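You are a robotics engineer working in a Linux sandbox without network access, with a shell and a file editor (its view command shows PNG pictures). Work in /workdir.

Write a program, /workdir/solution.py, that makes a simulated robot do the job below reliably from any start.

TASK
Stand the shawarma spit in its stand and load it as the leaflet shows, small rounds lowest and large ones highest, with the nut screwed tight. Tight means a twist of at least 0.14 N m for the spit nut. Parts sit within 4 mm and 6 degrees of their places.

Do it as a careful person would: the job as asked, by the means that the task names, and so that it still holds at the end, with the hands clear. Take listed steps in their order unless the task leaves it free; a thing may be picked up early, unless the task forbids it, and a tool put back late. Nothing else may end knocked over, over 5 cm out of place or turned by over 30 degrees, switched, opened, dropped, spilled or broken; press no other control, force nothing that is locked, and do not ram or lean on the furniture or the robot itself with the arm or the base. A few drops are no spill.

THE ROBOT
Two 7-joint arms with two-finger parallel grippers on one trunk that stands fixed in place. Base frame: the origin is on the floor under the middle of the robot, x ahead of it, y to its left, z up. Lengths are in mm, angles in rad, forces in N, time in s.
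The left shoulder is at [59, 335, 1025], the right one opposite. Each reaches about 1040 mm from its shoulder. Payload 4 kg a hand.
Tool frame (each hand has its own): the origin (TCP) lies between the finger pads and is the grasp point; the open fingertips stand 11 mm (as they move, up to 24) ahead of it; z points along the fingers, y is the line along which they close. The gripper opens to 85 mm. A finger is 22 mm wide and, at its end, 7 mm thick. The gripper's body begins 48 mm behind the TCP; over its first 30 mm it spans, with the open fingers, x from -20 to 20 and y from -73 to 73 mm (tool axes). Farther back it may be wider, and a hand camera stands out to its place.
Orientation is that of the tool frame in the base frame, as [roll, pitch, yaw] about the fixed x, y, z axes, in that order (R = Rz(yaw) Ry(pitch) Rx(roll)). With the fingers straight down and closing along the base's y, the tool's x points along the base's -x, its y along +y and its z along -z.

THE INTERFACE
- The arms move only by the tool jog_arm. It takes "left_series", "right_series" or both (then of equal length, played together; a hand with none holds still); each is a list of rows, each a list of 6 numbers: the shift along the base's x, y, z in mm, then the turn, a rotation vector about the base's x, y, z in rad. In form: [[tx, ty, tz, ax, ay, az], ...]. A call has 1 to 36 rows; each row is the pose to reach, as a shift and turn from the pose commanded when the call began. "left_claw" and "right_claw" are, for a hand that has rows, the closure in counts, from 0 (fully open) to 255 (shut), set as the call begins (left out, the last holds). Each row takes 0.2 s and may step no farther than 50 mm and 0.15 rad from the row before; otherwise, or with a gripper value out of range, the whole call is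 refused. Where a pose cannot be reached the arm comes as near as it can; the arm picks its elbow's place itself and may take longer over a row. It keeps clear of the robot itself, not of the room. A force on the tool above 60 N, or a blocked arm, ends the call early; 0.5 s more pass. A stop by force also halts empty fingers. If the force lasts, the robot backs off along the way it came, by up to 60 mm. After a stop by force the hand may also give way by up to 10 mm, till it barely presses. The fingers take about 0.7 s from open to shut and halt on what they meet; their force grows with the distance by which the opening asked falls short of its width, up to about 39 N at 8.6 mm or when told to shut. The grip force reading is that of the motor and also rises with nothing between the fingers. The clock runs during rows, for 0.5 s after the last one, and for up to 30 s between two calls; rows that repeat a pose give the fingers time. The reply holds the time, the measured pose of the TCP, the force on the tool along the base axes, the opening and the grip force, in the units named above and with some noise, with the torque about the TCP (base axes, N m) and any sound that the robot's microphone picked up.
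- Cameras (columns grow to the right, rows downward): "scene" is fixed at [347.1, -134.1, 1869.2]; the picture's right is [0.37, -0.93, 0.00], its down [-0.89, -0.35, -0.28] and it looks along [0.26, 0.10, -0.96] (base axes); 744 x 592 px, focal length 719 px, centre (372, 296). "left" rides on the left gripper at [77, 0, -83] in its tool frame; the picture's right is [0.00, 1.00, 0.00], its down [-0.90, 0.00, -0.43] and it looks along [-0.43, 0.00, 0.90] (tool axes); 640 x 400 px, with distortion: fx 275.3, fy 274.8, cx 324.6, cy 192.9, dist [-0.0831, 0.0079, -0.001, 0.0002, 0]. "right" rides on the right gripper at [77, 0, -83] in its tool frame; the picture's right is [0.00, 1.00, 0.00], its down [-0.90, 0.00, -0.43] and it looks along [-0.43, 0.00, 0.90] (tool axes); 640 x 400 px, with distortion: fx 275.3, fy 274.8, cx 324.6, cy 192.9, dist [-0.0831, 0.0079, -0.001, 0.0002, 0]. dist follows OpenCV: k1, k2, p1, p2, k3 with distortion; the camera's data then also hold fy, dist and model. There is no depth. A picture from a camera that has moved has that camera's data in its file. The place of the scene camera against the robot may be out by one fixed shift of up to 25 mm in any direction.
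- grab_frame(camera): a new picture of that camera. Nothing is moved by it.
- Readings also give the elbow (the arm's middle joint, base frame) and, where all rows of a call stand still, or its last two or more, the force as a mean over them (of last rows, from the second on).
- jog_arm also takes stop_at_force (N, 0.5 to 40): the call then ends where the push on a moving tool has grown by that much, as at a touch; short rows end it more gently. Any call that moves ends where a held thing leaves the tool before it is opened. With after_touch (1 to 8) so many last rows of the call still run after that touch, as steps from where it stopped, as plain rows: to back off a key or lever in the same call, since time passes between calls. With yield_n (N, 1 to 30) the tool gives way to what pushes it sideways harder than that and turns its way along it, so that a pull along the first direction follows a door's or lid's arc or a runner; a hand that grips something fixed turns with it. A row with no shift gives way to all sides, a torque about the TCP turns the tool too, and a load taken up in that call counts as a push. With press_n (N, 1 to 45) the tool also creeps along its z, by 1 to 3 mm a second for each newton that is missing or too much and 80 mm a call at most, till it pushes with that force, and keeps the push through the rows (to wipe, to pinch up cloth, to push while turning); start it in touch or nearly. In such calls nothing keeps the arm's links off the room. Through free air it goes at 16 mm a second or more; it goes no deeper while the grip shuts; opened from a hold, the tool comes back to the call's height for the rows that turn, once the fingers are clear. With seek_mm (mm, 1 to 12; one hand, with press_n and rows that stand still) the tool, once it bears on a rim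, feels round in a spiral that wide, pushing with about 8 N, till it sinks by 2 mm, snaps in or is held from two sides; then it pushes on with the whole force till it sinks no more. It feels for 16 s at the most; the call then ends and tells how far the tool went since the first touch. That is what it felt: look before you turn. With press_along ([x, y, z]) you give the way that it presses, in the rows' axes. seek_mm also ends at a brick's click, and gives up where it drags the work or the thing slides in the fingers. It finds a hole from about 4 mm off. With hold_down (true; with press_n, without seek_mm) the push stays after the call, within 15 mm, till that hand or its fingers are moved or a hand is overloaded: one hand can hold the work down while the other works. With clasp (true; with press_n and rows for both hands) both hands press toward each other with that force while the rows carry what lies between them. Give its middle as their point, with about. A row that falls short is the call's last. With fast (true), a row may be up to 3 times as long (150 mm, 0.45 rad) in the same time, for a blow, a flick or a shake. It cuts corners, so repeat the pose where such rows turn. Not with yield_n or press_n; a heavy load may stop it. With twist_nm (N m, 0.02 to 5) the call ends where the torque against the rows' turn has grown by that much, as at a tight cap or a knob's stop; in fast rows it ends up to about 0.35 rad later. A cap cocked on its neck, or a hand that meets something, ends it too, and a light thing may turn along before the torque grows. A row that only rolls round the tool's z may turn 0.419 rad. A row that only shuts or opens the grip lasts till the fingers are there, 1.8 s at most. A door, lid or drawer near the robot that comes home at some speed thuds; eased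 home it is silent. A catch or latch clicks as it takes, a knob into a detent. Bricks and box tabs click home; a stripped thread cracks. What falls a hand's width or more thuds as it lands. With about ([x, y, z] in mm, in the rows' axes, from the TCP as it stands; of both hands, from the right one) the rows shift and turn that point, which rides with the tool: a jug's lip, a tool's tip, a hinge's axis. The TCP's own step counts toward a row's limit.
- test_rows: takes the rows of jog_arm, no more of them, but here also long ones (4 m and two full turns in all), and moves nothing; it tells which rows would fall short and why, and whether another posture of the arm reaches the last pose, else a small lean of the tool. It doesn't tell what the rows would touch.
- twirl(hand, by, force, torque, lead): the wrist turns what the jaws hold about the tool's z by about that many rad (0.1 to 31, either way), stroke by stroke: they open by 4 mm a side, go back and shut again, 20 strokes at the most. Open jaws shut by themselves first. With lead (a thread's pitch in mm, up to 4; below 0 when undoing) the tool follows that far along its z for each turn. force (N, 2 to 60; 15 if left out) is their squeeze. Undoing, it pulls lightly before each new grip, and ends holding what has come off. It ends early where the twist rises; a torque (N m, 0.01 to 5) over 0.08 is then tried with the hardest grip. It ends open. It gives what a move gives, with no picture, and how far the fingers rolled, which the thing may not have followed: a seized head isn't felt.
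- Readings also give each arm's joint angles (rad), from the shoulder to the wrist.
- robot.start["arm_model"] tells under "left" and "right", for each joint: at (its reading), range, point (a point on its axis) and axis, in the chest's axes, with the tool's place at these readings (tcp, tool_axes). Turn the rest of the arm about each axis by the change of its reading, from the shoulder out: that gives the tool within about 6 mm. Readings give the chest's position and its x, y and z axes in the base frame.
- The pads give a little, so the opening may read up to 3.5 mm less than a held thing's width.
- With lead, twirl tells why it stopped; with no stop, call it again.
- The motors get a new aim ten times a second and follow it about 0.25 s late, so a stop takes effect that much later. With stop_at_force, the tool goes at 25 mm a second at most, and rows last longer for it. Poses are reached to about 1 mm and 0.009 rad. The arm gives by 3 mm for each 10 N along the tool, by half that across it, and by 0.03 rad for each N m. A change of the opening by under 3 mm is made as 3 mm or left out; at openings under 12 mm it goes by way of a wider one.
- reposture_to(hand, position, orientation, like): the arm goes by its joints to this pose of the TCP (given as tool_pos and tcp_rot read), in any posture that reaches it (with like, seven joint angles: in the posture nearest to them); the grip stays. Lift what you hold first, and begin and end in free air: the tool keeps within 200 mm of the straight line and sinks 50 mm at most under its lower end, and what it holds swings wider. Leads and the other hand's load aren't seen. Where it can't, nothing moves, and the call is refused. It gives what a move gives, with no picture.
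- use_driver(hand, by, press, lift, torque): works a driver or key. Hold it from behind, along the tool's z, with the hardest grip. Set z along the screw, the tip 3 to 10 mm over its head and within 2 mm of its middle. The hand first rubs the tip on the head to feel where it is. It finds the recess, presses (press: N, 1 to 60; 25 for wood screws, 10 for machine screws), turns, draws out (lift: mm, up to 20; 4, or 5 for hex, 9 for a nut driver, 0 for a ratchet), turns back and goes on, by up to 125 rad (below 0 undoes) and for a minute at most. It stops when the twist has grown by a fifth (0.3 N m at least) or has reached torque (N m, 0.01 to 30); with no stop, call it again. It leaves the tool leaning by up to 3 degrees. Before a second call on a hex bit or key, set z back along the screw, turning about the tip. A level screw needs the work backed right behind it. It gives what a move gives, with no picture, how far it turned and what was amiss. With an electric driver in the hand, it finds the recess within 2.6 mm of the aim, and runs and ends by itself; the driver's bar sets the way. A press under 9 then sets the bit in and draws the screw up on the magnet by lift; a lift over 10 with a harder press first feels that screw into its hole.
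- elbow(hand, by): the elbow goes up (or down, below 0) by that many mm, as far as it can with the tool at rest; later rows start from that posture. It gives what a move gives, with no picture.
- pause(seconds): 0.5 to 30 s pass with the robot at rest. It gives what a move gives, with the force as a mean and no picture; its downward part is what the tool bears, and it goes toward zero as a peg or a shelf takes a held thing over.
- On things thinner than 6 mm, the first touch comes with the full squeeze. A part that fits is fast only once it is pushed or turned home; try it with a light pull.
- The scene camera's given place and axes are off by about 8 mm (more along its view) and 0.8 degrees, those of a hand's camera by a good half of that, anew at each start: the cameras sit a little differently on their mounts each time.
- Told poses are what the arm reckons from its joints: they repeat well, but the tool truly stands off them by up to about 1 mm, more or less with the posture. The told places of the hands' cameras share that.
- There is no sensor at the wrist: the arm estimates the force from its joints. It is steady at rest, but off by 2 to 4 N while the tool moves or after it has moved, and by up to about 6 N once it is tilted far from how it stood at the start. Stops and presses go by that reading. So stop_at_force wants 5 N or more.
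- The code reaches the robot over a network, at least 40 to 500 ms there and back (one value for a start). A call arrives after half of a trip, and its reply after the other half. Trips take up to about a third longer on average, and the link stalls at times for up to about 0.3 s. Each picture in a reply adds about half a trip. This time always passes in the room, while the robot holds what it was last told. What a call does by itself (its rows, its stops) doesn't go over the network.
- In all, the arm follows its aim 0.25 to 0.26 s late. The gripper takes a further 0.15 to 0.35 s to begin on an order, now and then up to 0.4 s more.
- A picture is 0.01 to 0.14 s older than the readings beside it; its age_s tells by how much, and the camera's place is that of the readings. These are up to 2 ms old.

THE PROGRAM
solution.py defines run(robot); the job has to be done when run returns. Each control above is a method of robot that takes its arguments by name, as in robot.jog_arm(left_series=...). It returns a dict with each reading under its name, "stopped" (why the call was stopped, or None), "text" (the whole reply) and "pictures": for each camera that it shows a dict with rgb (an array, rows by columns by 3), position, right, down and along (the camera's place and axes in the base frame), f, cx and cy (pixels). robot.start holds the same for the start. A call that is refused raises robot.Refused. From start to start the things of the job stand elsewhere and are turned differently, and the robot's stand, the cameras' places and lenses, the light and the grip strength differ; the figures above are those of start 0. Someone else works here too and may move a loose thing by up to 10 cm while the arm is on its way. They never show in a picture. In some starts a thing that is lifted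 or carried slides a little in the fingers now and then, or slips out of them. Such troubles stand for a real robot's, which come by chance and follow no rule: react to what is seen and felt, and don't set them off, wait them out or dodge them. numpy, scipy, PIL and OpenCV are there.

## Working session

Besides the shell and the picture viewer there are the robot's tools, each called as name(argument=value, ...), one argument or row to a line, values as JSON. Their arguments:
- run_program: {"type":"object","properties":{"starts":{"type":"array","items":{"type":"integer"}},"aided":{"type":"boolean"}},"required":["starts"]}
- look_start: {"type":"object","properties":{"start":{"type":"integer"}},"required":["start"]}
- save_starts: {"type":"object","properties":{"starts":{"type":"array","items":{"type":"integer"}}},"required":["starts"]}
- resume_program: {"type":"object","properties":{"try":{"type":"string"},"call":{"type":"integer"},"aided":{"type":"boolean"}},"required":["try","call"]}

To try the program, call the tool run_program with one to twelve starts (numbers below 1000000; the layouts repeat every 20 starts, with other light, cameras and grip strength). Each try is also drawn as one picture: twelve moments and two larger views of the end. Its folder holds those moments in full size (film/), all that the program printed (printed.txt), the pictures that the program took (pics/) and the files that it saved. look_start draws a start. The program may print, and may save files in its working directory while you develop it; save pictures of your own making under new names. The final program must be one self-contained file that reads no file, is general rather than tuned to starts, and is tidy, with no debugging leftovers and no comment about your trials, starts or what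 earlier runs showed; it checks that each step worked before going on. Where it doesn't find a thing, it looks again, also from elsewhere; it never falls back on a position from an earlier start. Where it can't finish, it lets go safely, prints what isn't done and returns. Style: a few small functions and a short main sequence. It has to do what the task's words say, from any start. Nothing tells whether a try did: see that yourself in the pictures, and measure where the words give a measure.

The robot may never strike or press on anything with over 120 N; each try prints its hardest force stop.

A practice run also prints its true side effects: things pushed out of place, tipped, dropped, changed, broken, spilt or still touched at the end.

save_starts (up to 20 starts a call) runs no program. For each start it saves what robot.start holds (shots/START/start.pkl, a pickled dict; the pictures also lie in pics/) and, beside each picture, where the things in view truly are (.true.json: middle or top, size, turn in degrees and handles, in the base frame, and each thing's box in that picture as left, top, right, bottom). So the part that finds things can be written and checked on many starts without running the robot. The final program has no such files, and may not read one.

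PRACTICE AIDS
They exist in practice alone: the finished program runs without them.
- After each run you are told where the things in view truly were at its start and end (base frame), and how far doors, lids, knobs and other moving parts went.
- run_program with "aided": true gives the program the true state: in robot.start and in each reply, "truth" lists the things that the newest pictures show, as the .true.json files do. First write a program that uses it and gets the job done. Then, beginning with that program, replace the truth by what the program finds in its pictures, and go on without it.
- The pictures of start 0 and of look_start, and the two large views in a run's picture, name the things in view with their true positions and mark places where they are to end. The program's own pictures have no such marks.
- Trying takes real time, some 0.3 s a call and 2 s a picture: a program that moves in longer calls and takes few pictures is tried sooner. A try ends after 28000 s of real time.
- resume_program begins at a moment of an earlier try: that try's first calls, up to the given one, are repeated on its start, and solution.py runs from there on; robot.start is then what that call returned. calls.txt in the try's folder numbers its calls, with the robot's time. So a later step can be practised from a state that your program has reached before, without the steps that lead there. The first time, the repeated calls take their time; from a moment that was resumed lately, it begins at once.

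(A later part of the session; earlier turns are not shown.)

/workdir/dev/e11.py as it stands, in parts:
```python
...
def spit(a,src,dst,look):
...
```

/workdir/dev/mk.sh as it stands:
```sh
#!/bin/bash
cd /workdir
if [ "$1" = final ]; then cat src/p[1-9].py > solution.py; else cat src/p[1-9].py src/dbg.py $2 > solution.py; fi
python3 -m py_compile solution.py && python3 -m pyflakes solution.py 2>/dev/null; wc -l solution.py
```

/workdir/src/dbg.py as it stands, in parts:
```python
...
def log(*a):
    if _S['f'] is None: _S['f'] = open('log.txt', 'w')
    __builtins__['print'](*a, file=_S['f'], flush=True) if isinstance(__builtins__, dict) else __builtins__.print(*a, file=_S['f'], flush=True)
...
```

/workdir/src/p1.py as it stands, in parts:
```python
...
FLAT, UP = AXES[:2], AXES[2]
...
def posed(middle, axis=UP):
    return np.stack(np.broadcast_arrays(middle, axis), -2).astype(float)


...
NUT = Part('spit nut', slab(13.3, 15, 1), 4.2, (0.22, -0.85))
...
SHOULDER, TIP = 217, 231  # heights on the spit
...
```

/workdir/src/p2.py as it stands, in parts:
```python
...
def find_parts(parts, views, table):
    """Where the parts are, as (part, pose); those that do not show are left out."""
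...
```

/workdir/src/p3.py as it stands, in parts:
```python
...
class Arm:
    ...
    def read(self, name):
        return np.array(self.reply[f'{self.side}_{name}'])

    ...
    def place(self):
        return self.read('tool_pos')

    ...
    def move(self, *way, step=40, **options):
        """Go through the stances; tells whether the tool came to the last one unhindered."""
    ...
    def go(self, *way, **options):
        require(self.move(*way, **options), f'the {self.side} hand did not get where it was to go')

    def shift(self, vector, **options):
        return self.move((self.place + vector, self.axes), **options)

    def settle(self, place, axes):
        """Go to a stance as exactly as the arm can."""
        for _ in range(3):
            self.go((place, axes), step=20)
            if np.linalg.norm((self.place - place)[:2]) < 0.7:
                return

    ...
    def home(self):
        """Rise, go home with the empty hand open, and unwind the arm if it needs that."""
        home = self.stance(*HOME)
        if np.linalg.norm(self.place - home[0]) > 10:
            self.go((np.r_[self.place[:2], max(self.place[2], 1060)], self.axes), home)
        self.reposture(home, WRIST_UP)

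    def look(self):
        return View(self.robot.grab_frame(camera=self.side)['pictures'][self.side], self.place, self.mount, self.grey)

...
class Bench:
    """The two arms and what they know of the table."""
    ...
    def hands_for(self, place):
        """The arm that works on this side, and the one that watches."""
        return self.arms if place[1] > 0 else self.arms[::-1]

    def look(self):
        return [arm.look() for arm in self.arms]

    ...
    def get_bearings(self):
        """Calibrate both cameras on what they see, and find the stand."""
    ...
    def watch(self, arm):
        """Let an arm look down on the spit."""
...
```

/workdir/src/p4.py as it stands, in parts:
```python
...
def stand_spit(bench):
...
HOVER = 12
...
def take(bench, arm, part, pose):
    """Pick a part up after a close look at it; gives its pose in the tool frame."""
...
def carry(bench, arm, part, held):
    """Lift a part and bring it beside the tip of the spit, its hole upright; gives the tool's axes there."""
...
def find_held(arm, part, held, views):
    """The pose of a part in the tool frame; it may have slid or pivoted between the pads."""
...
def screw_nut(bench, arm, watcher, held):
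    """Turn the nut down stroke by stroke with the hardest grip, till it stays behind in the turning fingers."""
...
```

```bash
cd /workdir && ls runs | tail -14; for d in runs/014_* runs/015_*; do [ -f $d/log.txt ] && { echo $d; grep -n "stand_spit.*Rod" $d/log.txt | tail -1; }; done; sed -n 1,75p runs/015_start2/log.txt | cut -c1-230
```

```text
013_start8
013_start9
014_start0
014_start2
014_start4
014_start5
015_start0
015_start1
015_start2
015_start3
015_start6
015_start7
015_start8
015_start9
runs/014_start0
50:     see stand_spit:623     Rod [624.5 169.9 777.8] [-0. -0.  1.] score 0.67 [39, 40] 0.1s true [625.0, 170.0, 877.0] tilt 0 err [-0.5 -0.3  0.8]
runs/014_start2
50:     see stand_spit:623     Rod [624.3 170.9 777.1] [ 0. -0.  1.] score 0.74 [39, 40] 0.1s true [625.0, 170.0, 877.0] tilt 0 err [-0.5  0.6  0.1]
runs/014_start4
50:     see stand_spit:623     Rod [624.2 169.4 776.8] [-0.    0.01  1.  ] score 0.65 [39, 40] 0.1s true [625.0, 170.0, 877.0] tilt 0 err [-1.2  0.  -0.2]
runs/014_start5
50:     see stand_spit:623     Rod [625.1 169.6 775.9] [0. 0. 1.] score 0.76 [39, 40] 0.1s true [625.0, 170.0, 877.0] tilt 0 err [ 0.3 -0.2 -1.1]
runs/015_start0
63:     see stand_spit:648     Rod [689.8   0.8 775.5] [ 0. -0.  1.] score 0.69 [53, 54] 0.0s true [690.0, 0.0, 877.0] tilt 0 err [ 0.2  0.3 -1.5]
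runs/015_start1
63:     see stand_spit:648     Rod [689.3  -0.5 778. ] [-0.  0.  1.] score 0.63 [53, 54] 0.0s true [690.0, 0.0, 877.0] tilt 0 err [-0.9 -0.3  1. ]
runs/015_start2
63:     see stand_spit:648     Rod [688.7   0.5 777.5] [ 0. -0.  1.] score 0.68 [53, 54] 0.0s true [690.0, 0.0, 877.0] tilt 0 err [-0.9  0.1  0.5]
runs/015_start3
64:     see stand_spit:648     Rod [688.2  -1.1 778.1] [ 0.01 -0.    1.  ] score 0.60 [54, 55] 0.0s true [690.0, 0.0, 877.0] tilt 0 err [-1.2 -1.2  1.1]
runs/015_start6
64:     see stand_spit:648     Rod [690.4   0.1 777.1] [ 0. -0.  1.] score 0.72 [54, 55] 0.0s true [690.0, 0.0, 877.0] tilt 0 err [ 0.6 -0.   0.1]
runs/015_start7
63:     see stand_spit:648     Rod [689.3   0.7 777.1] [ 0.01 -0.01  1.  ] score 0.65 [53, 54] 0.0s true [690.0, 0.0, 877.0] tilt 0 err [ 0.1 -0.   0.1]
runs/015_start8
64:     see stand_spit:648     Rod [688.7   0.  775.6] [ 0. -0.  1.] score 0.66 [54, 55] 0.0s true [690.0, 0.0, 877.0] tilt 0 err [-0.9 -0.  -1.4]
runs/015_start9
63:     see stand_spit:648     Rod [690.5  -0.5 777.6] [0.01 0.01 1.  ] score 0.66 [53, 54] 0.0s true [690.0, 0.0, 877.0] tilt 0 err [1.  0.  0.6]
   1    1.7 jog survey:540             l [ 419.9  330.3 1150.8] F [-1. -0.  0.] w 85.3 0.1 q [-0.5  0.1 -0.6  1.4  0.1  1.6  3.1] 
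   2   11.2 rep reposture:524          l [ 559.9  270.1 1109.9] F [ 0. -1. -1.] w 85.3 0.0 q [ 0.1  0.1 -0.   1.7 -0.1  0.8  0.1] 
   3   12.3 jog survey:544             l [ 560.   270.1 1110.2] F [ 0. -1. -1.] w 85.3 0.2 q [ 0.1  0.1 -0.   1.7 -0.1  0.8  0.1] 
   5   15.1 jog survey:544             l [ 500.2  219.6 1110.2] F [-2. -1. -1.] w 85.3 0.0 q [ 0.1 -0.1 -0.1  2.  -0.2  0.6 -0.6] 
   7   19.3 jog survey:544             l [ 499.5  339.8 1109.7] F [-1. -1.  0.] w 85.3 0.1 q [ 0.3 -0.2  0.3  2.   0.1  0.6  0.9] 
   9   21.7 jog survey:544             l [ 660.7  360.6 1090.1] F [-0. -1.  0.] w 85.3 0.1 q [ 0.1  0.5  0.4  1.2 -0.3  1.2  1.4] 
  11   26.1 jog survey:544             l [ 679.7  210.4 1089.9] F [-0.  2.  0.] w 85.3 0.0 q [ 0.5  0.5  0.7  1.2 -0.5  1.1 -0.4] 
  13   30.0 jog survey:544             l [ 639.5  419.2 1090.7] F [-1. -2. -1.] w 85.3 0.1 q [-0.3  0.6  0.3  1.2 -0.9  1.4  1.7] 
  15   34.8 jog survey:544             l [ 560.8  180.5 1109.5] F [ 0. -1. -0.] w 85.3 0.0 q [ 1.4  0.4  1.1  1.6  0.1  1.  -0.9] 
  17   37.5 jog survey:546             l [ 559.3  269.8 1109.1] F [ 0. -0. -2.] w 85.3 0.0 q [ 0.7  0.1  0.7  1.7 -0.2  0.8  0.2] 
  18   42.3 rep reposture:524          l [ 579.7  270.  1079.6] F [-0. -0.  0.] w 85.3 0.1 q [ 0.1  0.1  0.2  2.3  0.7 -0.5 -0.5] 
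  19   43.9 jog survey:540             r [ 419.8 -330.2 1150.3] F [-0.  1.  1.] w 85.3 0.1 q [-1.   0.3 -1.4  1.4  0.3  1.7  2.8] 
  20   52.6 rep reposture:524          r [ 559.9 -269.5 1109.6] F [-1.  1. -1.] w 85.3 0.0 q [ 0.1  0.1  0.   1.7 -0.1  0.8  0.1] 
  21   53.6 jog survey:544             r [ 560.4 -270.2 1110. ] F [-1.  1. -0.] w 85.3 0.0 q [ 0.1  0.1  0.   1.7 -0.1  0.8  0.1] 
  23   56.4 jog survey:544             r [ 499.6 -220.2 1110.8] F [ 0. -2. -1.] w 85.3 0.1 q [ 0.1 -0.1 -0.   2.  -0.2  0.6 -0.6] 
  25   60.6 jog survey:544             r [ 500.3 -340.2 1109.6] F [-0.  1. -0.] w 85.3 0.1 q [ 0.2 -0.2  0.2  2.   0.   0.6  1. ] 
  27   63.0 jog survey:544             r [ 660.3 -359.8 1089.6] F [-1. -1. -0.] w 85.3 0.1 q [ 0.1  0.5  0.4  1.2 -0.3  1.2  1.4] 
  29   67.3 jog survey:544             r [ 679.6 -209.7 1090.2] F [-1. -0.  0.] w 85.3 0.1 q [ 0.5  0.5  0.7  1.2 -0.5  1.1 -0.5] 
  31   71.3 jog survey:544             r [ 640.2 -420.2 1090. ] F [-1. -1. -1.] w 85.3 0.0 q [-0.3  0.6  0.3  1.2 -0.9  1.4  1.7] 
  33   75.8 jog survey:544             r [ 560.  -179.7 1111. ] F [ 0.  1. -0.] w 85.3 0.1 q [ 1.4  0.3  1.1  1.6  0.2  1.  -0.9] 
  35   78.5 jog survey:546             r [ 559.5 -270.1 1109.6] F [ 1.  1. -1.] w 85.3 0.1 q [ 0.7  0.1  0.7  1.7 -0.2  0.9  0.2] 
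  36   83.7 rep reposture:524          r [ 580.  -269.8 1080.6] F [ 1. -1. -1.] w 85.3 0.1 q [ 0.1  0.1  0.1  2.3  0.7 -0.5 -0.5] 
     see seen_tcp:327       Pads [-3.  -2.   2.1] [0. 0. 1.] score 0.91 [0] 0.4s 
     see seen_tcp:327       Pads [  6.2   1.8 -12.3] [0. 0. 1.] score 0.89 [0] 0.4s 
     see find_stand:378     rim of the tray [690.2  -0.1 760.1] [0. 0. 1.] score 0.72 [4, 22] 1.6s 
     see find_square:372    Square [690.1   0.8 774.5] [1. 0. 0.] score 0.58 [4, 22] 0.5s 
     see find_parts:420     onion half [ 519.2 -134.9  750.5] [0. 0. 1.] score 0.80 [4, 22] 4.5s true [519.0, -137.0, 750.0] tilt 0 err [0.2 2.1 0.5]
     see find_parts:420     tomato [ 617.  -238.8  757.5] [0. 0. 1.] score 0.74 [4, 22] 5.3s true [617.0, -241.0, 757.0] tilt 0 err [0.  2.2 0.5]
     see find_parts:420     top collar [ 517.1 -334.   746.5] [0. 0. 1.] score 0.63 [4, 22] 4.2s true [518.0, -336.0, 746.0] tilt 0 err [-0.9  2.   0.5]
     see find_parts:420     spit nut [554.  189.6 748. ] [0. 0. 1.] score 0.51 [4, 22] 2.8s true [554.0, 189.0, 747.0] tilt 0 err [0.  0.6 1. ]
     found large round [ 758.7 -239.   809. ] [0. 1. 0.]
     found fat round [ 758.2 -330.8  794. ] [0. 1. 0.]
     found small round [ 758.8 -285.2  789. ] [0. 1. 0.]
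     found small round [759.3 286.8 789. ] [0. 1. 0.]
     found medium round [ 759.3 -147.1  799. ] [0. 1. 0.]
     found medium round [ 758.4 -376.5  799. ] [0. 1. 0.]
     found medium round [759.6 240.1 799. ] [0. 1. 0.]
     found large round [761.1 332.8 809. ] [0. 1. 0.]
     found large round [760.1 148.3 809. ] [0. 1. 0.]
     found fat round [759.  194.5 794. ] [0. 1. 0.]
     found foot plate [ 759.  -193.4  787.5] [0. 1. 0.]
     found onion half [ 519.2 -134.9  750.5] [0. 0. 1.]
     found tomato [ 617.  -238.8  757.5] [0. 0. 1.]
     found top collar [ 517.1 -334.   746.5] [0. 0. 1.]
     found spit nut [554.  189.6 748. ] [0. 0. 1.]
     see find_spit:384      Rod [625.7 170.6 777.5] [-0.01  0.    1.  ] score 0.64 [4, 22] 1.4s true [625.0, 170.0, 877.0] tilt 0 err [0.1 0.7 0.5]
     see find_square:372    Square [624.7 171.2 745.8] [ 1. -0.  0.] score 0.70 [4, 22] 0.7s 
  37  100.0 jog stand_spit:616         r [ 609.6 -100.3  900.7] F [-0. -1. -1.] w 85.3 0.1 q [ 0.   0.8  0.   2.1  0.9 -1.1 -0.2] 
  38  104.0 jog stand_spit:620         l [574.2 194.4 891.9] F [-0. -1. -1.] w 85.3 0.1 q [ 0.4  0.6  0.4  2.4  0.6 -0.9 -0.3] 
     see stand_spit:622     Rod [624.  170.6 777.5] [ 0. -0.  1.] score 0.76 [39, 40] 0.1s true [625.0, 170.0, 877.0] tilt 0 err [-0.5  0.2  0.5]
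  41  108.7 jog stand_spit:624         l [617.8 173.  854.4] F [ 0. -2. -0.] w 85.3 0.0 q [ 0.4  0.7  0.3  2.3  0.5 -0.9 -0.3] 
  42  111.5 jog stand_spit:625         l [617.9 173.3 854.6] F [-1. -2. -0.] w 9.6 41.4 q [ 0.4  0.7  0.3  2.3  0.5 -0.9 -0.3] 
  43  113.5 jog stand_spit:627         l [618.8 173.7 909.1] F [-1.  0. -4.] w 9.6 41.5 q [ 0.4  0.6  0.3  2.2  0.6 -0.7 -0.4] 
     see find_held_spit:609 flange of the spit [625.1 171.2 831.2] [ 0.   -0.01  1.  ] score 0.51 [44] 0.0s true [626.0, 170.0, 931.0] tilt 0 err [-0.5  0.4  0.1]
  45  115.2 jog stand_spit:631         l [618.1 173.5 905.2] F [-1. -1. -3.] w 9.6 42.0 q [ 0.4  0.6  0.3  2.2  0.6 -0.7 -0.4] 
  46  123.3 jog stand_spit:633         l [682.7   2.  905.5] F [-0. -1. -4.] w 9.6 41.7 q [ 0.7  0.7  0.3  1.8  0.3 -0.4 -0.4] 
     see find_held_spit:609 flange of the spit [688.8  -0.5 826.6] [ 0.01 -0.01  1.  ] score 0.46 [47] 0.0s true [690.0, -1.0, 928.0] tilt 0 err [-0.6 -0.2 -1.4]
  48  124.9 jog stand_spit:635         l [682.8   2.8 892.3] F [-1.  1. -3.] w 9.6 41.8 q [ 0.7  0.8  0.3  1.9  0.2 -0.4 -0.4] 
  49  128.4 jog stand_spit:636         l [682.8   2.8 854.7] F [-0.  0. -0.] w 9.6 42.1 q [ 0.7  0.8  0.4  1.9  0.2 -0.5 -0.4] STOP stopped in row 12 (left hand): the force on the tool changed by as much as was asked; the commande
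  50  130.0 jog stand_spit:643         l [682.7   3.  854.7] F [-1. -0.  1.] w 9.6 42.1 q [ 0.7  0.8  0.4  1.9  0.2 -0.5 -0.4] STOP stopped in row 4 (left hand): the force on the tool changed by as much as was asked; the commanded
  51  131.6 jog stand_spit:645         l [682.7   3.  854.7] F [-0. -0.  0.] w 40.9 0.1 q [ 0.7  0.8  0.4  1.9  0.2 -0.5 -0.4] 
  52  133.1 jog stand_spit:646         l [637.8  23.6 889.6] F [-0.  0. -1.] w 40.9 0.0 q [ 0.8  0.7  0.4  2.   0.2 -0.5 -0.4] 
     see stand_spit:648     Rod [688.7   0.5 777.5] [ 0. -0.  1.] score 0.68 [53, 54] 0.0s true [690.0, 0.0, 877.0] tilt 0 err [-0.9  0.1  0.5]
  55  135.8 jog stand_spit:650         r [ 559.7 -200.3  999.8] F [-0.  2. -2.] w 85.3 0.1 q [-0.1  0.4  0.1  2.4  0.9 -1.  -0.2] 
  56  139.2 jog home:531               l [ 579.6  269.9 1079. ] F [-1. -2.  1.] w 40.9 0.0 q [ 0.2  0.1  0.3  2.3  0.7 -0.5 -0.5] 
  57  142.0 jog home:531               r [ 580.5 -269.4 1080. ] F [-0.  1. -1.] w 85.3 0.1 q [-0.   0.1  0.   2.3  0.7 -0.5 -0.5] 
  58  144.2 jog watch:598              l [ 612.    76.  1134.8] F [ 0. -2.  0.] w 84.7 0.0 q [ 0.3  0.2  0.1  2.   1.3 -0.7 -0.9] 
  59  146.9 jog take:677               r [ 680.7 -192.3  831.9] F [ 0.  0. -1.] w 20.0 0.1 q [ 0.6  0.9  0.3  2.1 -0.3 -0.8 -0.2] 
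     see find_again:431     foot plate [ 759.5 -194.5  787.5] [ 0.02  1.   -0.01] score 0.47 [60, 61] 0.1s true [760.0, -194.0, 787.0] tilt 90 err [-0.5 -0.5  0.5]
  62  151.1 jog take:683               r [ 724.  -193.9  807.4] F [-0.  2. -1.] w 20.0 0.1 q [ 0.6  1.   0.3  1.9 -0.3 -0.7 -0.2] 
  63  152.8 jog take:684               r [ 723.9 -193.8  808. ] F [-0.  2. -1.] w 6.1 41.3 q [ 0.6  1.   0.3  1.9 -0.3 -0.7 -0.2] 
  64  154.7 jog carry:693              r [ 724.4 -194.1  858.9] F [ 1.  0. -3.] w 6.1 41.4 q [ 0.6  0.9  0.4  2.  -0.3 -0.6 -0.2] 
  65  161.5 jog carry:701              r [ 604.   -46.3 1022.9] F [-0.  0. -1.] w 6.1 40.8 q [ 1.1  0.9  0.9  2.4  0.  -1.5  0.9] 
     see find_held:713      foot plate [ 641.4  -28.2 1023. ] [-0. -0.  1.] score 0.59 [66, 67] 0.1s true [641.0, -27.0, 1023.0] tilt 0 err [ 0.4 -1.2  0. ]
     see find_tip:438       Spike [688.8  -0.1 777.5] [0.01 0.   1.  ] score 0.65 [66, 67] 0.0s true [690.0, 0.0, 877.0] tilt 0 err [-0.5 -0.1  0.5] tip [ 690.37   -0.13 1008.48]
```

```bash
cd /workdir && ls -t dev | head -20; cat dev/e11.py; for d in runs/015_*; do echo $d; grep -n "see.*spit nut" $d/log.txt | head -4 | cut -c1-200; done
```

```text
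t21.py
t20.py
rv.py
cal3.pkl
cal2.pkl
cal1.pkl
cal0.pkl
t16.py
old.py
t19.py
t18.py
mk.sh
t17.py
t15.py
t14.py
t13.py
t12.py
t11.py
t10.py
cal.pkl
AX=np.array([690,0,0.])
IDS={(574,-99):0,(567,-82):3,(543,-149):4,(519,-51):5,(581,-131):6,(583,-81):7,(631,-171):8,(584,-99):9}
def mirror(a,p,az,tilt,roll=0): return np.array(p)*[1,a.sg,1],leaning(-a.sg*az,tilt,-a.sg*roll)
def like(a,q): return np.array(q)*[a.sg,1,a.sg,1,a.sg,1,a.sg]
def home(a): return mirror(a,(580,270,1080),15,65)
def T(r,nm,near=None):
    c=[t for t in r['truth'] if nm in t['name']]
    if near is not None: c.sort(key=lambda t:np.linalg.norm(np.array(t['centre'])-near))
    return c[0] if c else dict(centre=None,tilt=None,yaw=None,foot_top_z=None)
def S(t): return t['centre'],t['tilt'],t['yaw']
def tip(w): return 24+57.15*(np.sqrt(1-((w/2-5.87)/57.15)**2)-0.9947)
def spit(a,src,dst,look):
    Q=leaning(-25,55); src=np.r_[src,850.]; dst=np.r_[dst,850.]
    play({a:a.path([(src-Q[:,2]*70,Q)])},claws={a:claw(50)}); a.go(src-Q[:,2]*8,step=20); a.grip(255)
    for tag,p,st in (('up',a.p+[0,0,38],10),('go',dst-Q[:,2]*8+[0,0,38],30)):
        r=a.go(p,step=st); t=T(r,'sha'); P,M=a.pose(); d=(np.array(t['centre'])-P)
        if r['stopped'] or abs(d[2]-22.4)>2 or t['tilt']>1 or r['left_gripper_width']<8:
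            log(tag,'EVENT',r['stopped'],d,S(t),r['left_gripper_width']); r=a.go(hold=8); log('  later',S(T(r,'sha')),r['left_gripper_width']); look()
            if r['left_gripper_width']<8 or T(r,'sha')['tilt']>2: return False
    a.go(a.p-[0,0,60],step=5,stop_at_force=8); a.grip(claw(50)); a.go(a.p-Q[:,2]*60); log('spit',a.last['clock'],S(T(a.last,'sha')))
    return T(a.last,'sha')['tilt']<8
def pick_loose(a,c,d,h,w):
    Q=leaning(-a.sg*30,40); off=Q@[-4,0,15]; p=np.r_[c[:2],740+(14 if h>30 else 11)]-off
    play({a:a.path([(np.r_[a.p[:2],max(a.p[2],880)],None),(p+[0,0,110],Q),(p+[0,0,50],Q)])},claws={a:claw(d+16)})
    a.go(p,step=12); a.grip(claw(w)); return p
LOOSE=(('onion half',54,20,50),('cored tomato',53,34,50),('top collar',35,12,0))
def run(robot):
    n=IDS[tuple(int(v) for v in T(robot.start,'onion')['centre'][:2])] if T(robot.start,'onion')['centre'] else 9
    L,R=Arm(robot,'left'),Arm(robot,'right'); both=(L,R)
    play({a:a.path([([380,a.sg*330,1150],None)]) for a in both})
    for a in both: a.repost(*home(a),like(a,[0,0.1,0,2.3,-0.6,-0.45,0.45]))
    def look(cam='scene'): return robot.grab_frame(camera=cam)
    look()
    if n==0:
        L.go([560,200,1080],leaning(-25,55)); here,there=(625,170),(690,0)
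        for k in range(24):
            here=T(L.last,'sha')['centre'][:2] if k else here
            if not spit(L,here,((690,0),(625,170))[k%2],look): break
    if n==3:
        for k in range(30):
            nm,d,h,w=LOOSE[k%3]; t=T(look() if k<3 else R.last,nm)
            if not t['centre'] or abs(t['tilt'])>10 or t['centre'][0]>670 or t['centre'][2]<700: continue
            p=pick_loose(R,np.array(t['centre']),d,h,w); c0=np.array(t['centre'])-p; out=[]
            for tag,q,st in (('up',p+[0,0,60],15),('high',[620,-130,1060],40),('back',p+[0,0,60],40)):
                r=R.go(q,step=st); t=T(r,nm); P,M=R.pose()
                if r['stopped'] or r['right_gripper_width']<d-4:
                    R.go(hold=8); out.append(f'{tag} OUT {(r["stopped"] or "")[:18]} {P} {S(T(look(),nm))}'); break
                c=np.array(t['centre'])-P
                if np.linalg.norm(c-c0)>2.5: out.append(f'{tag} slid {c-c0} {t["tilt"]}')
                c0=c
            else: R.go(p+[0,0,1],step=10,stop_at_force=8); R.grip(claw(d+16))
            log(k,R.last['clock'],nm,*out)
    if n==9:
        for z in (40,120,250):
            for nm,d,h,w in LOOSE+(('spit nut',27,15,0),):
                t=T(look(),nm)
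                if not t['centre'] or t['tilt']>10 or t['centre'][0]>670 or t['centre'][2]<700: continue
                a=L if t['centre'][1]>0 else R
                p=pick_loose(a,np.array(t['centre']),d,h,w); a.go(p+[0,0,z]); a.grip(claw(d+8)); r=a.go(hold=8); log(z,nm,t['centre'],'->',S(T(r,nm)))
                a.go(np.r_[a.p[:2],900])
        look()
    if n in (4,6):
        a=L; L.go([560,200,1080],leaning(-25,55)); spit(L,(625,170),(690,0),look); L.go(*home(L))
        pick_loose(a,np.array(T(look(),'nut')['centre']),27,15,0); G=np.array([-4,0,15.])
        a.go(a.p+[0,0,60],step=15); a.go(a.p+[0,0,50],leaning(-55,40)); a.go([620,130,1060]); Q=leaning(27,40); R.go([500,-330,1100])
        a.go(AX+[0,0,1024]-Q@G,Q); look('left'); p=a.p
        for dx in (4,3,2,0):
            a.go(p+[dx,0,0]); c=T(a.last,'nut')['centre']; r=a.go(a.p-[0,0,22],step=2,stop_at_force=6); log('offset',dx,c,'->',T(r,'nut')['centre'],T(r,'nut')['foot_top_z'],S(T(r,'sha')))
            if T(r,'nut')['foot_top_z'][0]<1001: break
        c=a.p+a.R@G; p0,R0=a.p,a.R
        def at(t,dz): return c+turn([0,0,-t])@(p0-c)-[0,0,dz],turn([0,0,-t])@R0
        ts=np.linspace(0,1.92,14); dz=0; prev=T(a.last,'nut')['yaw']; level=0.3; stuck=0
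        for k in range(34):
            a.grip(255); m0=a.last['left_moment'][2]; f=a.last['left_grasp_force']
            r=play({a:[at(t,dz+t*0.16) for t in ts[1:]]},twist_nm=level); t=T(r,'nut'); done=np.linalg.norm(Rot.from_matrix(a.pose()[1]@R0.T).as_rotvec())
            a.grip(claw(38)); turned=(prev-t['yaw'])%360; prev=t['yaw']
            log(k,r['clock'],f,'level',level,'M',m0,r['left_moment'][2],a.last['left_moment'][2],'hand',round(np.degrees(done)),'nut',turned,t['foot_top_z'],T(r,'sha')['yaw'],(r['stopped'] or '')[:18],*extra(r))
            dz+=done*0.16
            if turned<8 or turned>300:
                stuck+=1; level=round(level+0.12,2)
                if stuck>=7: break
            play({a:[at(t,dz) for t in ts[::-1] if t<done-0.02 or t==0]})
    if n in (5,7,8):
        for y,r,t,w,nm,spot in {5:[(240,53,14,10,'medium',(560,370)),(332,63,14,9,'large',(450,200))],7:[(286,43,14,10,'small',(600,370)),(194,48,14,11,'fat',(480,300))],8:[(-194,41,6,0,'foot',(600,-450)),(-240,63,14,9,'large',(450,-330))]}[n]:
            a=L if y>0 else R; b=R if y>0 else L
            c=np.array([760,y,746+r]); Q=leaning(0,60); s=r-1
            play({a:a.path([(c-Q[:,2]*(s+50)+[0,0,90],Q),(c-Q[:,2]*(s+50),Q)])},claws={a:claw(t+7)}); a.go(c-Q[:,2]*s,step=12); a.grip(claw(w)); a.go(a.p+[0,0,160],step=20)
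            H=leaning(-a.sg*75,90,-a.sg*90); a.go(np.r_[spot,930]-H[:,2]*s,H); a.go(np.r_[a.p[:2],835]); a.grip(0); a.go(a.p-H[:,2]*50); a.go(a.p+[0,0,100]); a.go(*home(a)); a.report('laid',1)
            for trial,(deep,lean,sq) in enumerate(((4,8,4),(3,8,5),(4,0,4),(5,12,6))):
                tr=T(look(),nm,np.r_[spot,747]); c=np.array(tr['centre'],float); top=740+t; log(nm,'lies',S(tr))
                az=-a.sg*45; Q=turn(heading(az)*np.radians(lean)*-a.sg)@leaning(az,45); wc=r-5; wo=wc+11
                corner=np.array([-11,a.sg*(wo/2+3.5),tip(wo)]); p=np.r_[c[:2],top-deep]-Q@corner
                play({a:a.path([(p+[0,0,130],Q),(p+[0,0,30],Q)])},claws={a:claw(wo)})
                if trial==0: look(a.side)
                a.go(p,step=3,stop_at_force=6); a.report('in'); log('   depth',top-(a.pose()[0]+Q@corner)[2],S(T(a.last,nm,c)))
                if trial==0: look(a.side)
                a.go(a.p+[0,0,0.5]); a.grip(claw(wc-sq)); a.report('pinch'); log('   ',S(T(a.last,nm,c)))
                a.go(a.p+[0,0,30],step=5); a.report('lift'); tr=T(a.last,nm,c); log('   lifted',deep,lean,S(tr))
                if tr['centre'][2]>765: break
                a.go(*home(a))
            else: continue
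            rel=(np.array(tr['centre'])-a.p)@a.R; m=np.array([590,0,1000.])
            a.go(a.p+[0,0,200],step=25); a.go(m-a.R@rel); a.report('mid',1); tr=T(look(b.side),nm,m); log('   mid',S(tr))
            if tr['centre'] is None or tr['centre'][2]<900: a.go(*home(a)); continue
            H=leaning(-b.sg*45,90,-b.sg*90); c=np.array(tr['centre'],float)
            play({b:b.path([(c-H[:,2]*(s+90),H)])},claws={b:claw(t+14)}); look(b.side); b.go(c-H[:,2]*(s+2),step=10,stop_at_force=8); b.report('take',1); look(a.side)
            b.grip(claw(w)); b.report('took'); a.grip(claw(wo)); a.go(a.p+[0,0,60],step=10); log('   given',S(T(a.last,nm,m)),b.pose()[0]); look(a.side)
            a.go(*home(a)); b.go([520,b.sg*500,900]); b.grip(0); b.go(b.p-H[:,2]*50); b.go(*home(b))
runs/015_start0
30:     see find_parts:420     spit nut [649.3 282.5 746. ] [0. 0. 1.] score 0.49 [4, 22] 1.3s true [649.0, 280.0, 747.0] tilt 0 err [ 0.3  2.5 -1. ]
351:     see find_again:429     spit nut [649.  281.7 746. ] [0. 0. 1.] score 0.55 [370, 371] 0.2s true [649.0, 280.0, 747.0] tilt 0 err [-0.   1.7 -1. ]
356:     see find_held:713      spit nut [ 661.2   39.4 1025.6] [ 0.02 -0.03  1.  ] score 0.35 [376, 377] 0.1s true [661.0, 38.0, 1028.0] tilt 0 err [ 0.2  1.4 -2.4]
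362:     see find_held:713      spit nut [ 661.1   40.  1025.6] [ 0.06 -0.07  1.  ] score 0.30 [382, 383] 0.1s true [662.0, 38.0, 1027.0] tilt 0 err [-0.9  2.  -1.4]
runs/015_start1
30:     see find_parts:420     spit nut [548.9 190.9 748.5] [0. 0. 1.] score 0.49 [4, 22] 2.2s true [548.0, 192.0, 747.0] tilt 0 err [ 0.9 -1.1  1.5]
348:     see find_parts:420     spit nut [548.7 191.  748.5] [0. 0. 1.] score 0.47 [342, 360] 1.0s true [548.0, 192.0, 747.0] tilt 0 err [ 0.7 -1.   1.5]
408:     see find_parts:420     spit nut [548.8 190.9 748.5] [0. 0. 1.] score 0.50 [415, 433] 0.9s true [548.0, 192.0, 747.0] tilt 0 err [ 0.8 -1.1  1.5]
446:     see find_parts:420     spit nut [548.8 191.  748.5] [0. 0. 1.] score 0.49 [464, 482] 1.0s true [548.0, 192.0, 747.0] tilt 0 err [ 0.8 -1.   1.5]
runs/015_start2
30:     see find_parts:420     spit nut [554.  189.6 748. ] [0. 0. 1.] score 0.51 [4, 22] 2.8s true [554.0, 189.0, 747.0] tilt 0 err [0.  0.6 1. ]
334:     see find_again:429     spit nut [554.1 188.9 748. ] [0. 0. 1.] score 0.36 [353, 354] 0.2s true [554.0, 189.0, 747.0] tilt 0 err [ 0.1 -0.1  1. ]
339:     see find_held:713      spit nut [ 661.2   40.5 1028.6] [-0.02  0.03  1.  ] score 0.34 [359, 360] 0.1s true [661.0, 40.0, 1028.0] tilt 0 err [0.2 0.5 0.6]
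346:     see find_held:713      spit nut [ 660.5   41.  1028.1] [ 0.02 -0.02  1.  ] score 0.35 [366, 367] 0.1s true [661.0, 40.0, 1027.0] tilt 0 err [-0.5  1.   1.1]
runs/015_start3
30:     see find_parts:420     spit nut [578.7 285.2 748.6] [0. 0. 1.] score 0.57 [4, 22] 5.0s true [579.0, 285.0, 747.0] tilt 0 err [-0.3  0.2  1.6]
143:     see find_parts:420     spit nut [578.7 285.  748.6] [0. 0. 1.] score 0.57 [116, 134] 0.9s true [579.0, 285.0, 747.0] tilt 0 err [-0.3  0.   1.6]
350:     see find_parts:420     spit nut [578.6 285.1 748.6] [0. 0. 1.] score 0.54 [336, 354] 0.9s true [579.0, 285.0, 747.0] tilt 0 err [-0.4  0.1  1.6]
383:     see find_parts:420     spit nut [578.7 285.3 748.6] [0. 0. 1.] score 0.57 [374, 392] 1.0s true [579.0, 285.0, 747.0] tilt 0 err [-0.3  0.3  1.6]
runs/015_start6
30:     see find_parts:420     spit nut [494.5 222.6 747.6] [0. 0. 1.] score 0.41 [4, 22] 5.2s true [495.0, 222.0, 747.0] tilt 0 err [-0.5  0.6  0.6]
342:     see find_again:429     spit nut [494.9 222.7 747.6] [0. 0. 1.] score 0.37 [361, 362] 0.2s true [495.0, 222.0, 747.0] tilt 0 err [-0.1  0.7  0.6]
347:     see find_held:713      spit nut [ 661.3   38.3 1028.1] [-0.    0.01  1.  ] score 0.33 [367, 368] 0.1s true [662.0, 38.0, 1027.0] tilt 0 err [-0.7  0.3  1.1]
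354:     see find_held:713      spit nut [ 661.7   39.  1026.6] [-0.01  0.02  1.  ] score 0.33 [374, 375] 0.1s true [662.0, 39.0, 1027.0] tilt 0 err [-0.3 -0.  -0.4]
runs/015_start7
30:     see find_parts:420     spit nut [535.6 182.  747.6] [0. 0. 1.] score 0.44 [4, 22] 2.2s true [536.0, 180.0, 747.0] tilt 0 err [-0.4  2.   0.6]
335:     see find_again:429     spit nut [534.9 180.5 747.6] [0. 0. 1.] score 0.36 [354, 355] 0.2s true [536.0, 180.0, 747.0] tilt 0 err [-1.1  0.5  0.6]
340:     see find_held:713      spit nut [ 660.8   39.3 1025.4] [ 0.06 -0.08  1.  ] score 0.36 [360, 361] 0.1s true [661.0, 39.0, 1027.0] tilt 1 err [-0.2  0.3 -1.6]
347:     see find_held:713      spit nut [ 659.8   39.3 1028.5] [ 0.05 -0.06  1.  ] score 0.38 [367, 368] 0.1s true [661.0, 39.0, 1028.0] tilt 0 err [-1.2  0.3  0.5]
runs/015_start8
30:     see find_parts:420     spit nut [509.6 256.1 746.1] [0. 0. 1.] score 0.56 [4, 22] 2.4s true [511.0, 256.0, 747.0] tilt 0 err [-1.4  0.1 -0.9]
354:     see find_again:429     spit nut [509.8 257.  746.1] [0. 0. 1.] score 0.50 [373, 374] 0.2s true [511.0, 256.0, 747.0] tilt 0 err [-1.2  1.  -0.9]
359:     see find_held:713      spit nut [ 662.9   40.4 1027.2] [-0.08  0.11  0.99] score 0.34 [379, 380] 0.1s true [663.0, 40.0, 1028.0] tilt 0 err [-0.1  0.4 -0.8]
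365:     see find_held:713      spit nut [ 661.2   41.8 1027.7] [ 0.04 -0.06  1.  ] score 0.34 [385, 386] 0.1s true [661.0, 41.0, 1026.0] tilt 8 err [0.2 0.8 1.7]
runs/015_start9
30:     see find_parts:420     spit nut [554.3 188.7 748.1] [0. 0. 1.] score 0.61 [4, 22] 4.8s true [556.0, 190.0, 747.0] tilt 0 err [-1.7 -1.3  1.1]
452:     see find_parts:420     spit nut [554.2 188.5 748.1] [0. 0. 1.] score 0.60 [449, 467] 1.0s true [556.0, 190.0, 747.0] tilt 0 err [-1.8 -1.5  1.1]
```

```bash
cd /workdir && grep -n "top collar" runs/015_start2/log.txt | cut -c1-200 | head; awk 'NR>=385 && NR<=450' runs/015_start2/log.txt | cut -c1-210; cat runs/015_start2/calls.txt | tail -5
```

```text
29:     see find_parts:420     top collar [ 517.1 -334.   746.5] [0. 0. 1.] score 0.63 [4, 22] 4.2s true [518.0, -336.0, 746.0] tilt 0 err [-0.9  2.   0.5]
44:     found top collar [ 517.1 -334.   746.5] [0. 0. 1.]
313:     see find_again:429     top collar [ 516.1 -335.7  746.5] [0. 0. 1.] score 0.62 [330, 331] 0.2s true [518.0, -336.0, 746.0] tilt 0 err [-1.9  0.3  0.5]
318:     see find_held:713      top collar [ 659.6  -42.6 1025.8] [0.03 0.04 1.  ] score 0.55 [336, 337] 0.1s true [660.0, -43.0, 1026.0] tilt 1 err [-0.4  0.4 -0.2]
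328:     see on_stack:753       top collar [689.1   0.4 987.3] [0. 0. 1.] score 0.69 [346, 347] 0.1s true [689.0, 0.0, 986.0] tilt 0 err [0.1 0.4 1.3]
 406  846.5 jog survey:544             l [ 500.5  340.1 1109.8] F [-1.  0.  0.] w 84.7 0.1 q [ 0.3 -0.2  0.3  2.   0.1  0.6  0.9] 
 408  848.9 jog survey:544             l [ 660.6  360.1 1089.5] F [-2.  1. -1.] w 84.7 0.1 q [ 0.1  0.5  0.4  1.2 -0.3  1.2  1.4] 
 410  853.4 jog survey:544             l [ 679.5  209.8 1090.5] F [-0.  2.  0.] w 84.7 0.0 q [ 0.5  0.5  0.7  1.2 -0.5  1.1 -0.5] 
 412  857.4 jog survey:544             l [ 640.   419.6 1090.6] F [-1. -0. -2.] w 84.7 0.1 q [-0.3  0.6  0.3  1.2 -0.9  1.4  1.7] 
 414  861.9 jog survey:544             l [ 559.3  180.5 1109. ] F [ 2. -1.  0.] w 84.7 0.2 q [ 1.4  0.4  1.2  1.6  0.1  1.  -0.8] 
 416  864.5 jog survey:546             l [ 560.1  269.7 1110.2] F [-1.  1. -1.] w 84.7 0.1 q [ 0.8  0.1  0.8  1.7 -0.2  0.9  0.3] 
Traceback (most recent call last):
  File "solution.py", line 803, in load
    held = thread(bench, arm, part, held, axes)
  File "solution.py", line 734, in thread
    raise Mishap(f'the {part.name} does not go onto the spit')
<run_path>.Mishap: the spit nut does not go onto the spit

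During handling of the above exception, another exception occurred:

Traceback (most recent call last):
  File "solution.py", line 893, in run
    try: _run0(_Spy(robot))
         ~~~~~^^^^^^^^^^^^^
  File "solution.py", line 830, in run
    load(bench, parts)
    ~~~~^^^^^^^^^^^^^^
  File "solution.py", line 818, in load
    bench.survey()
    ~~~~~~~~~~~~^^
  File "solution.py", line 574, in survey
    left, right = (arm.survey() for arm in self.arms)
    ^^^^^^^^^^^
  File "solution.py", line 574, in <genexpr>
    left, right = (arm.survey() for arm in self.arms)
                   ~~~~~~~~~~^^
  File "solution.py", line 547, in survey
    self.reposture(self.stance(*HOME), WRIST_UP)
    ~~~~~~~~~~~~~~^^^^^^^^^^^^^^^^^^^^^^^^^^^^^^
  File "solution.py", line 524, in reposture
    self.reply = self.robot.reposture_to(hand=self.side, position=stance[0].tolist(), like=list(joints),
                 ~~~~~~~~~~~~~~~~~~~~~~~^^^^^^^^^^^^^^^^^^^^^^^^^^^^^^^^^^^^^^^^^^^^^^^^^^^^^^^^^^^^^^^^
  File "solution.py", line 857, in call
    r = getattr(s.r, name)(**k)
Refused: it found no way there; nothing moved

412 857.4 s jog_arm
413 857.7 s grab_frame
414 861.9 s jog_arm
415 862.2 s grab_frame
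416 864.5 s jog_arm
```

```bash
cd /workdir && cat > dev/n1.py <<'EOF'

def T(r, key):
    t = [x for x in r['truth'] if key in x['name']]
    return (t[0]['centre'], t[0]['tilt'], t[0]['yaw'], t[0].get('foot_top_z')) if t else None
def _run0(robot):
    bench = Bench(robot)
    bench.get_bearings()
    bench.found = find_parts([NUT], bench.views, bench.table)
    stand_spit(bench)
    bench.top = bench.spit[0, 2] + 215
    part, pose = bench.found[0]
    arm, watcher = bench.hands_for(pose[0])
    arm.home(); bench.watch(watcher)
    held = take(bench, arm, part, pose); log('held0', held[0], held[1])
    axes = carry(bench, arm, part, held)
    views = bench.look()
    h2 = find_held(arm, part, held, views); h3 = find_held(arm, part, held, views[:1]); log('held', h2[0], h2[1], h3[0], h3[1])
    held = posed(h2[0], held[1])
    tip = bench.spit[0] + TIP * UP
    log('tip', tip)
    for miss in [(0, 0, 0), (2.5, 0, 0), (0, 3, 0), (-3.5, 0, 0), (0, -4, 0), (3, 3, 0), (0, 0, 0)]:
        over = tip + miss + (HOVER + part.height / 2) * UP - axes @ held[0]
        arm.go((np.r_[arm.place[:2], over[2]], axes)); arm.settle(over, axes)
        log('MISS', miss, T(arm.reply, 'nut'), T(arm.reply, 'shaw'))
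        arm.shift(-(HOVER + 17) * UP, step=4, stop_at_force=7)
        sunk = over[2] - HOVER - arm.place[2]
        log('  sunk', sunk, T(arm.reply, 'nut'), T(arm.reply, 'shaw'))
        if sunk < 4.5:
            s = arm.place, arm.axes
            arm.move(s, s, s, press_n=8, press_along=[0, 0, -1], seek_mm=5)
            log('  seek', over[2] - HOVER - arm.place[2], T(arm.reply, 'nut'), T(arm.reply, 'shaw'), arm.reply['text'][:400].replace('\n', ' | '))
        last = arm.place
        arm.go((np.r_[arm.place[:2], over[2]], axes), step=10)
    arm.shift(-(HOVER + 17) * UP, step=4, stop_at_force=7) if False else None
    arm.settle(np.r_[last[:2], over[2]], axes); arm.shift(-(HOVER + 17) * UP, step=4, stop_at_force=7)
    g0 = arm.grip
    def grip(o):
        g0(o); log('  grip', o, T(arm.reply, 'nut'), T(arm.reply, 'shaw'), arm.read('moment'))
    arm.grip = grip
    k0 = knurl
    def kn(a, h):
        r = k0(a, h); log('  knurl', r[0][0], np.degrees(r[1]) / 24); return r
    globals()['knurl'] = kn
    screw_nut(bench, arm, watcher, held)
    arm.home()
EOF
dev/mk.sh dev dev/n1.py
```

```text
939 solution.py
```

run_program(
  starts=[2,7],
  aided=true,
)

```text
start 2: the program crashed; ended at 242 s after 111 calls; force stops 0; side effects: spit nut is still touched; picture: runs/016_start2/film.png
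truly, at the start (base frame, mm): shawarma spit middle [625.0, 170.0, 877.0], turned -90.0 degrees; foot plate middle [760.0, -194.0, 787.0], turned 90.0 degrees; small chicken round middle [760.0, 286.0, 789.0], turned 90.0 degrees; small chicken round middle [760.0, -286.0, 789.0], turned 90.0 degrees; fat round middle [760.0, 194.0, 794.0], turned 90.0 degrees; medium chicken round middle [760.0, 240.0, 799.0], turned 180.0 degrees; medium chicken round middle [760.0, -148.0, 799.0], turned 180.0 degrees; medium chicken round middle [760.0, -378.0, 799.0], turned 180.0 degrees; fat round middle [760.0, -332.0, 794.0], turned 90.0 degrees; large chicken round middle [760.0, 332.0, 809.0], turned 90.0 degrees; large chicken round middle [760.0, 148.0, 809.0], turned 90.0 degrees; large chicken round middle [760.0, -240.0, 809.0], turned 90.0 degrees; onion half middle [519.0, -137.0, 750.0], turned -59.0 degrees; cored tomato middle [617.0, -241.0, 757.0], turned -98.0 degrees; top collar middle [518.0, -336.0, 746.0], turned -79.0 degrees; spit nut middle [554.0, 189.0, 747.0], turned -99.0 degrees
truly, at the end (base frame, mm): shawarma spit middle [690.0, 0.0, 877.0], turned -89.0 degrees; foot plate middle [760.0, -194.0, 787.0], turned 90.0 degrees; small chicken round middle [760.0, 286.0, 789.0], turned 90.0 degrees; small chicken round middle [760.0, -286.0, 789.0], turned 90.0 degrees; fat round middle [760.0, 194.0, 794.0], turned 90.0 degrees; medium chicken round middle [760.0, 240.0, 799.0], turned 180.0 degrees; medium chicken round middle [760.0, -148.0, 799.0], turned 180.0 degrees; medium chicken round middle [760.0, -378.0, 799.0], turned 180.0 degrees; fat round middle [760.0, -332.0, 794.0], turned 90.0 degrees; large chicken round middle [760.0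, 332.0, 809.0], turned 90.0 degrees; large chicken round middle [760.0, 148.0, 809.0], turned 90.0 degrees; large chicken round middle [760.0, -240.0, 809.0], turned 90.0 degrees; onion half middle [519.0, -137.0, 750.0], turned -59.0 degrees; cored tomato middle [617.0, -241.0, 757.0], turned -98.0 degrees; top collar middle [518.0, -336.0, 746.0], turned -79.0 degrees; spit nut middle [690.0, -1.0, 1008.0], turned -117.0 degrees
Traceback (most recent call last):
  File "solution.py", line 893, in run
    try: _run0(_Spy(robot))
         ~~~~~^^^^^^^^^^^^^
  File "solution.py", line 938, in _run0
    screw_nut(bench, arm, watcher, held)
    ~~~~~~~~~^^^^^^^^^^^^^^^^^^^^^^^^^^^
  File "solution.py", line 785, in screw_nut
    arm.go(*way)
    ~~~~~~^^^^^^
  File "solution.py", line 506, in go
    require(self.move(*way, **options), f'the {self.side} hand did not get where it was to go')
    ~~~~~~~^^^^^^^^^^^^^^^^^^^^^^^^^^^^^^^^^^^^^^^^^^^^^^^^^^^^^^^^^^^^^^^^^^^^^^^^^^^^^^^^^^^^
  File "solution.py", line 23, in require
    raise Mishap(complaint)
<run_path>.Mishap: the left hand did not get where it was to go

start 7: the program crashed; ended at 200 s after 105 calls; force stops 0; side effects: spit nut is still touched; picture: runs/016_start7/film.png
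truly, at the start (base frame, mm): shawarma spit middle [625.0, 170.0, 877.0], turned -90.0 degrees; foot plate middle [760.0, -194.0, 787.0], turned 90.0 degrees; small chicken round middle [760.0, 286.0, 789.0], turned 90.0 degrees; small chicken round middle [760.0, -286.0, 789.0], turned 90.0 degrees; fat round middle [760.0, 194.0, 794.0], turned 90.0 degrees; medium chicken round middle [760.0, 240.0, 799.0], turned 180.0 degrees; medium chicken round middle [760.0, -148.0, 799.0], turned 180.0 degrees; medium chicken round middle [760.0, -378.0, 799.0], turned 180.0 degrees; fat round middle [760.0, -332.0, 794.0], turned 90.0 degrees; large chicken round middle [760.0, 332.0, 809.0], turned 90.0 degrees; large chicken round middle [760.0, 148.0, 809.0], turned 90.0 degrees; large chicken round middle [760.0, -240.0, 809.0], turned 90.0 degrees; onion half middle [583.0, -81.0, 750.0], turned -126.0 degrees; cored tomato middle [583.0, -256.0, 757.0], turned -104.0 degrees; top collar middle [513.0, -321.0, 746.0], turned -88.0 degrees; spit nut middle [536.0, 180.0, 747.0], turned -73.0 degrees
truly, at the end (base frame, mm): shawarma spit middle [690.0, -1.0, 877.0], turned -90.0 degrees; foot plate middle [760.0, -194.0, 787.0], turned 90.0 degrees; small chicken round middle [760.0, 286.0, 789.0], turned 90.0 degrees; small chicken round middle [760.0, -286.0, 789.0], turned 90.0 degrees; fat round middle [760.0, 194.0, 794.0], turned 90.0 degrees; medium chicken round middle [760.0, 240.0, 799.0], turned 180.0 degrees; medium chicken round middle [760.0, -148.0, 799.0], turned 180.0 degrees; medium chicken round middle [760.0, -378.0, 799.0], turned 180.0 degrees; fat round middle [760.0, -332.0, 794.0], turned 90.0 degrees; large chicken round middle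 [760.0, 332.0, 809.0], turned 90.0 degrees; large chicken round middle [760.0, 148.0, 809.0], turned 90.0 degrees; large chicken round middle [760.0, -240.0, 809.0], turned 90.0 degrees; onion half middle [583.0, -81.0, 750.0], turned -126.0 degrees; cored tomato middle [583.0, -256.0, 757.0], turned -104.0 degrees; top collar middle [513.0, -321.0, 746.0], turned -88.0 degrees; spit nut middle [690.0, -1.0, 1008.0], turned -95.0 degrees
Traceback (most recent call last):
  File "solution.py", line 893, in run
    try: _run0(_Spy(robot))
         ~~~~~^^^^^^^^^^^^^
  File "solution.py", line 938, in _run0
    screw_nut(bench, arm, watcher, held)
    ~~~~~~~~~^^^^^^^^^^^^^^^^^^^^^^^^^^^
  File "solution.py", line 785, in screw_nut
    arm.go(*way)
    ~~~~~~^^^^^^
  File "solution.py", line 506, in go
    require(self.move(*way, **options), f'the {self.side} hand did not get where it was to go')
    ~~~~~~~^^^^^^^^^^^^^^^^^^^^^^^^^^^^^^^^^^^^^^^^^^^^^^^^^^^^^^^^^^^^^^^^^^^^^^^^^^^^^^^^^^^^
  File "solution.py", line 23, in require
    raise Mishap(complaint)
<run_path>.Mishap: the left hand did not get where it was to go
```

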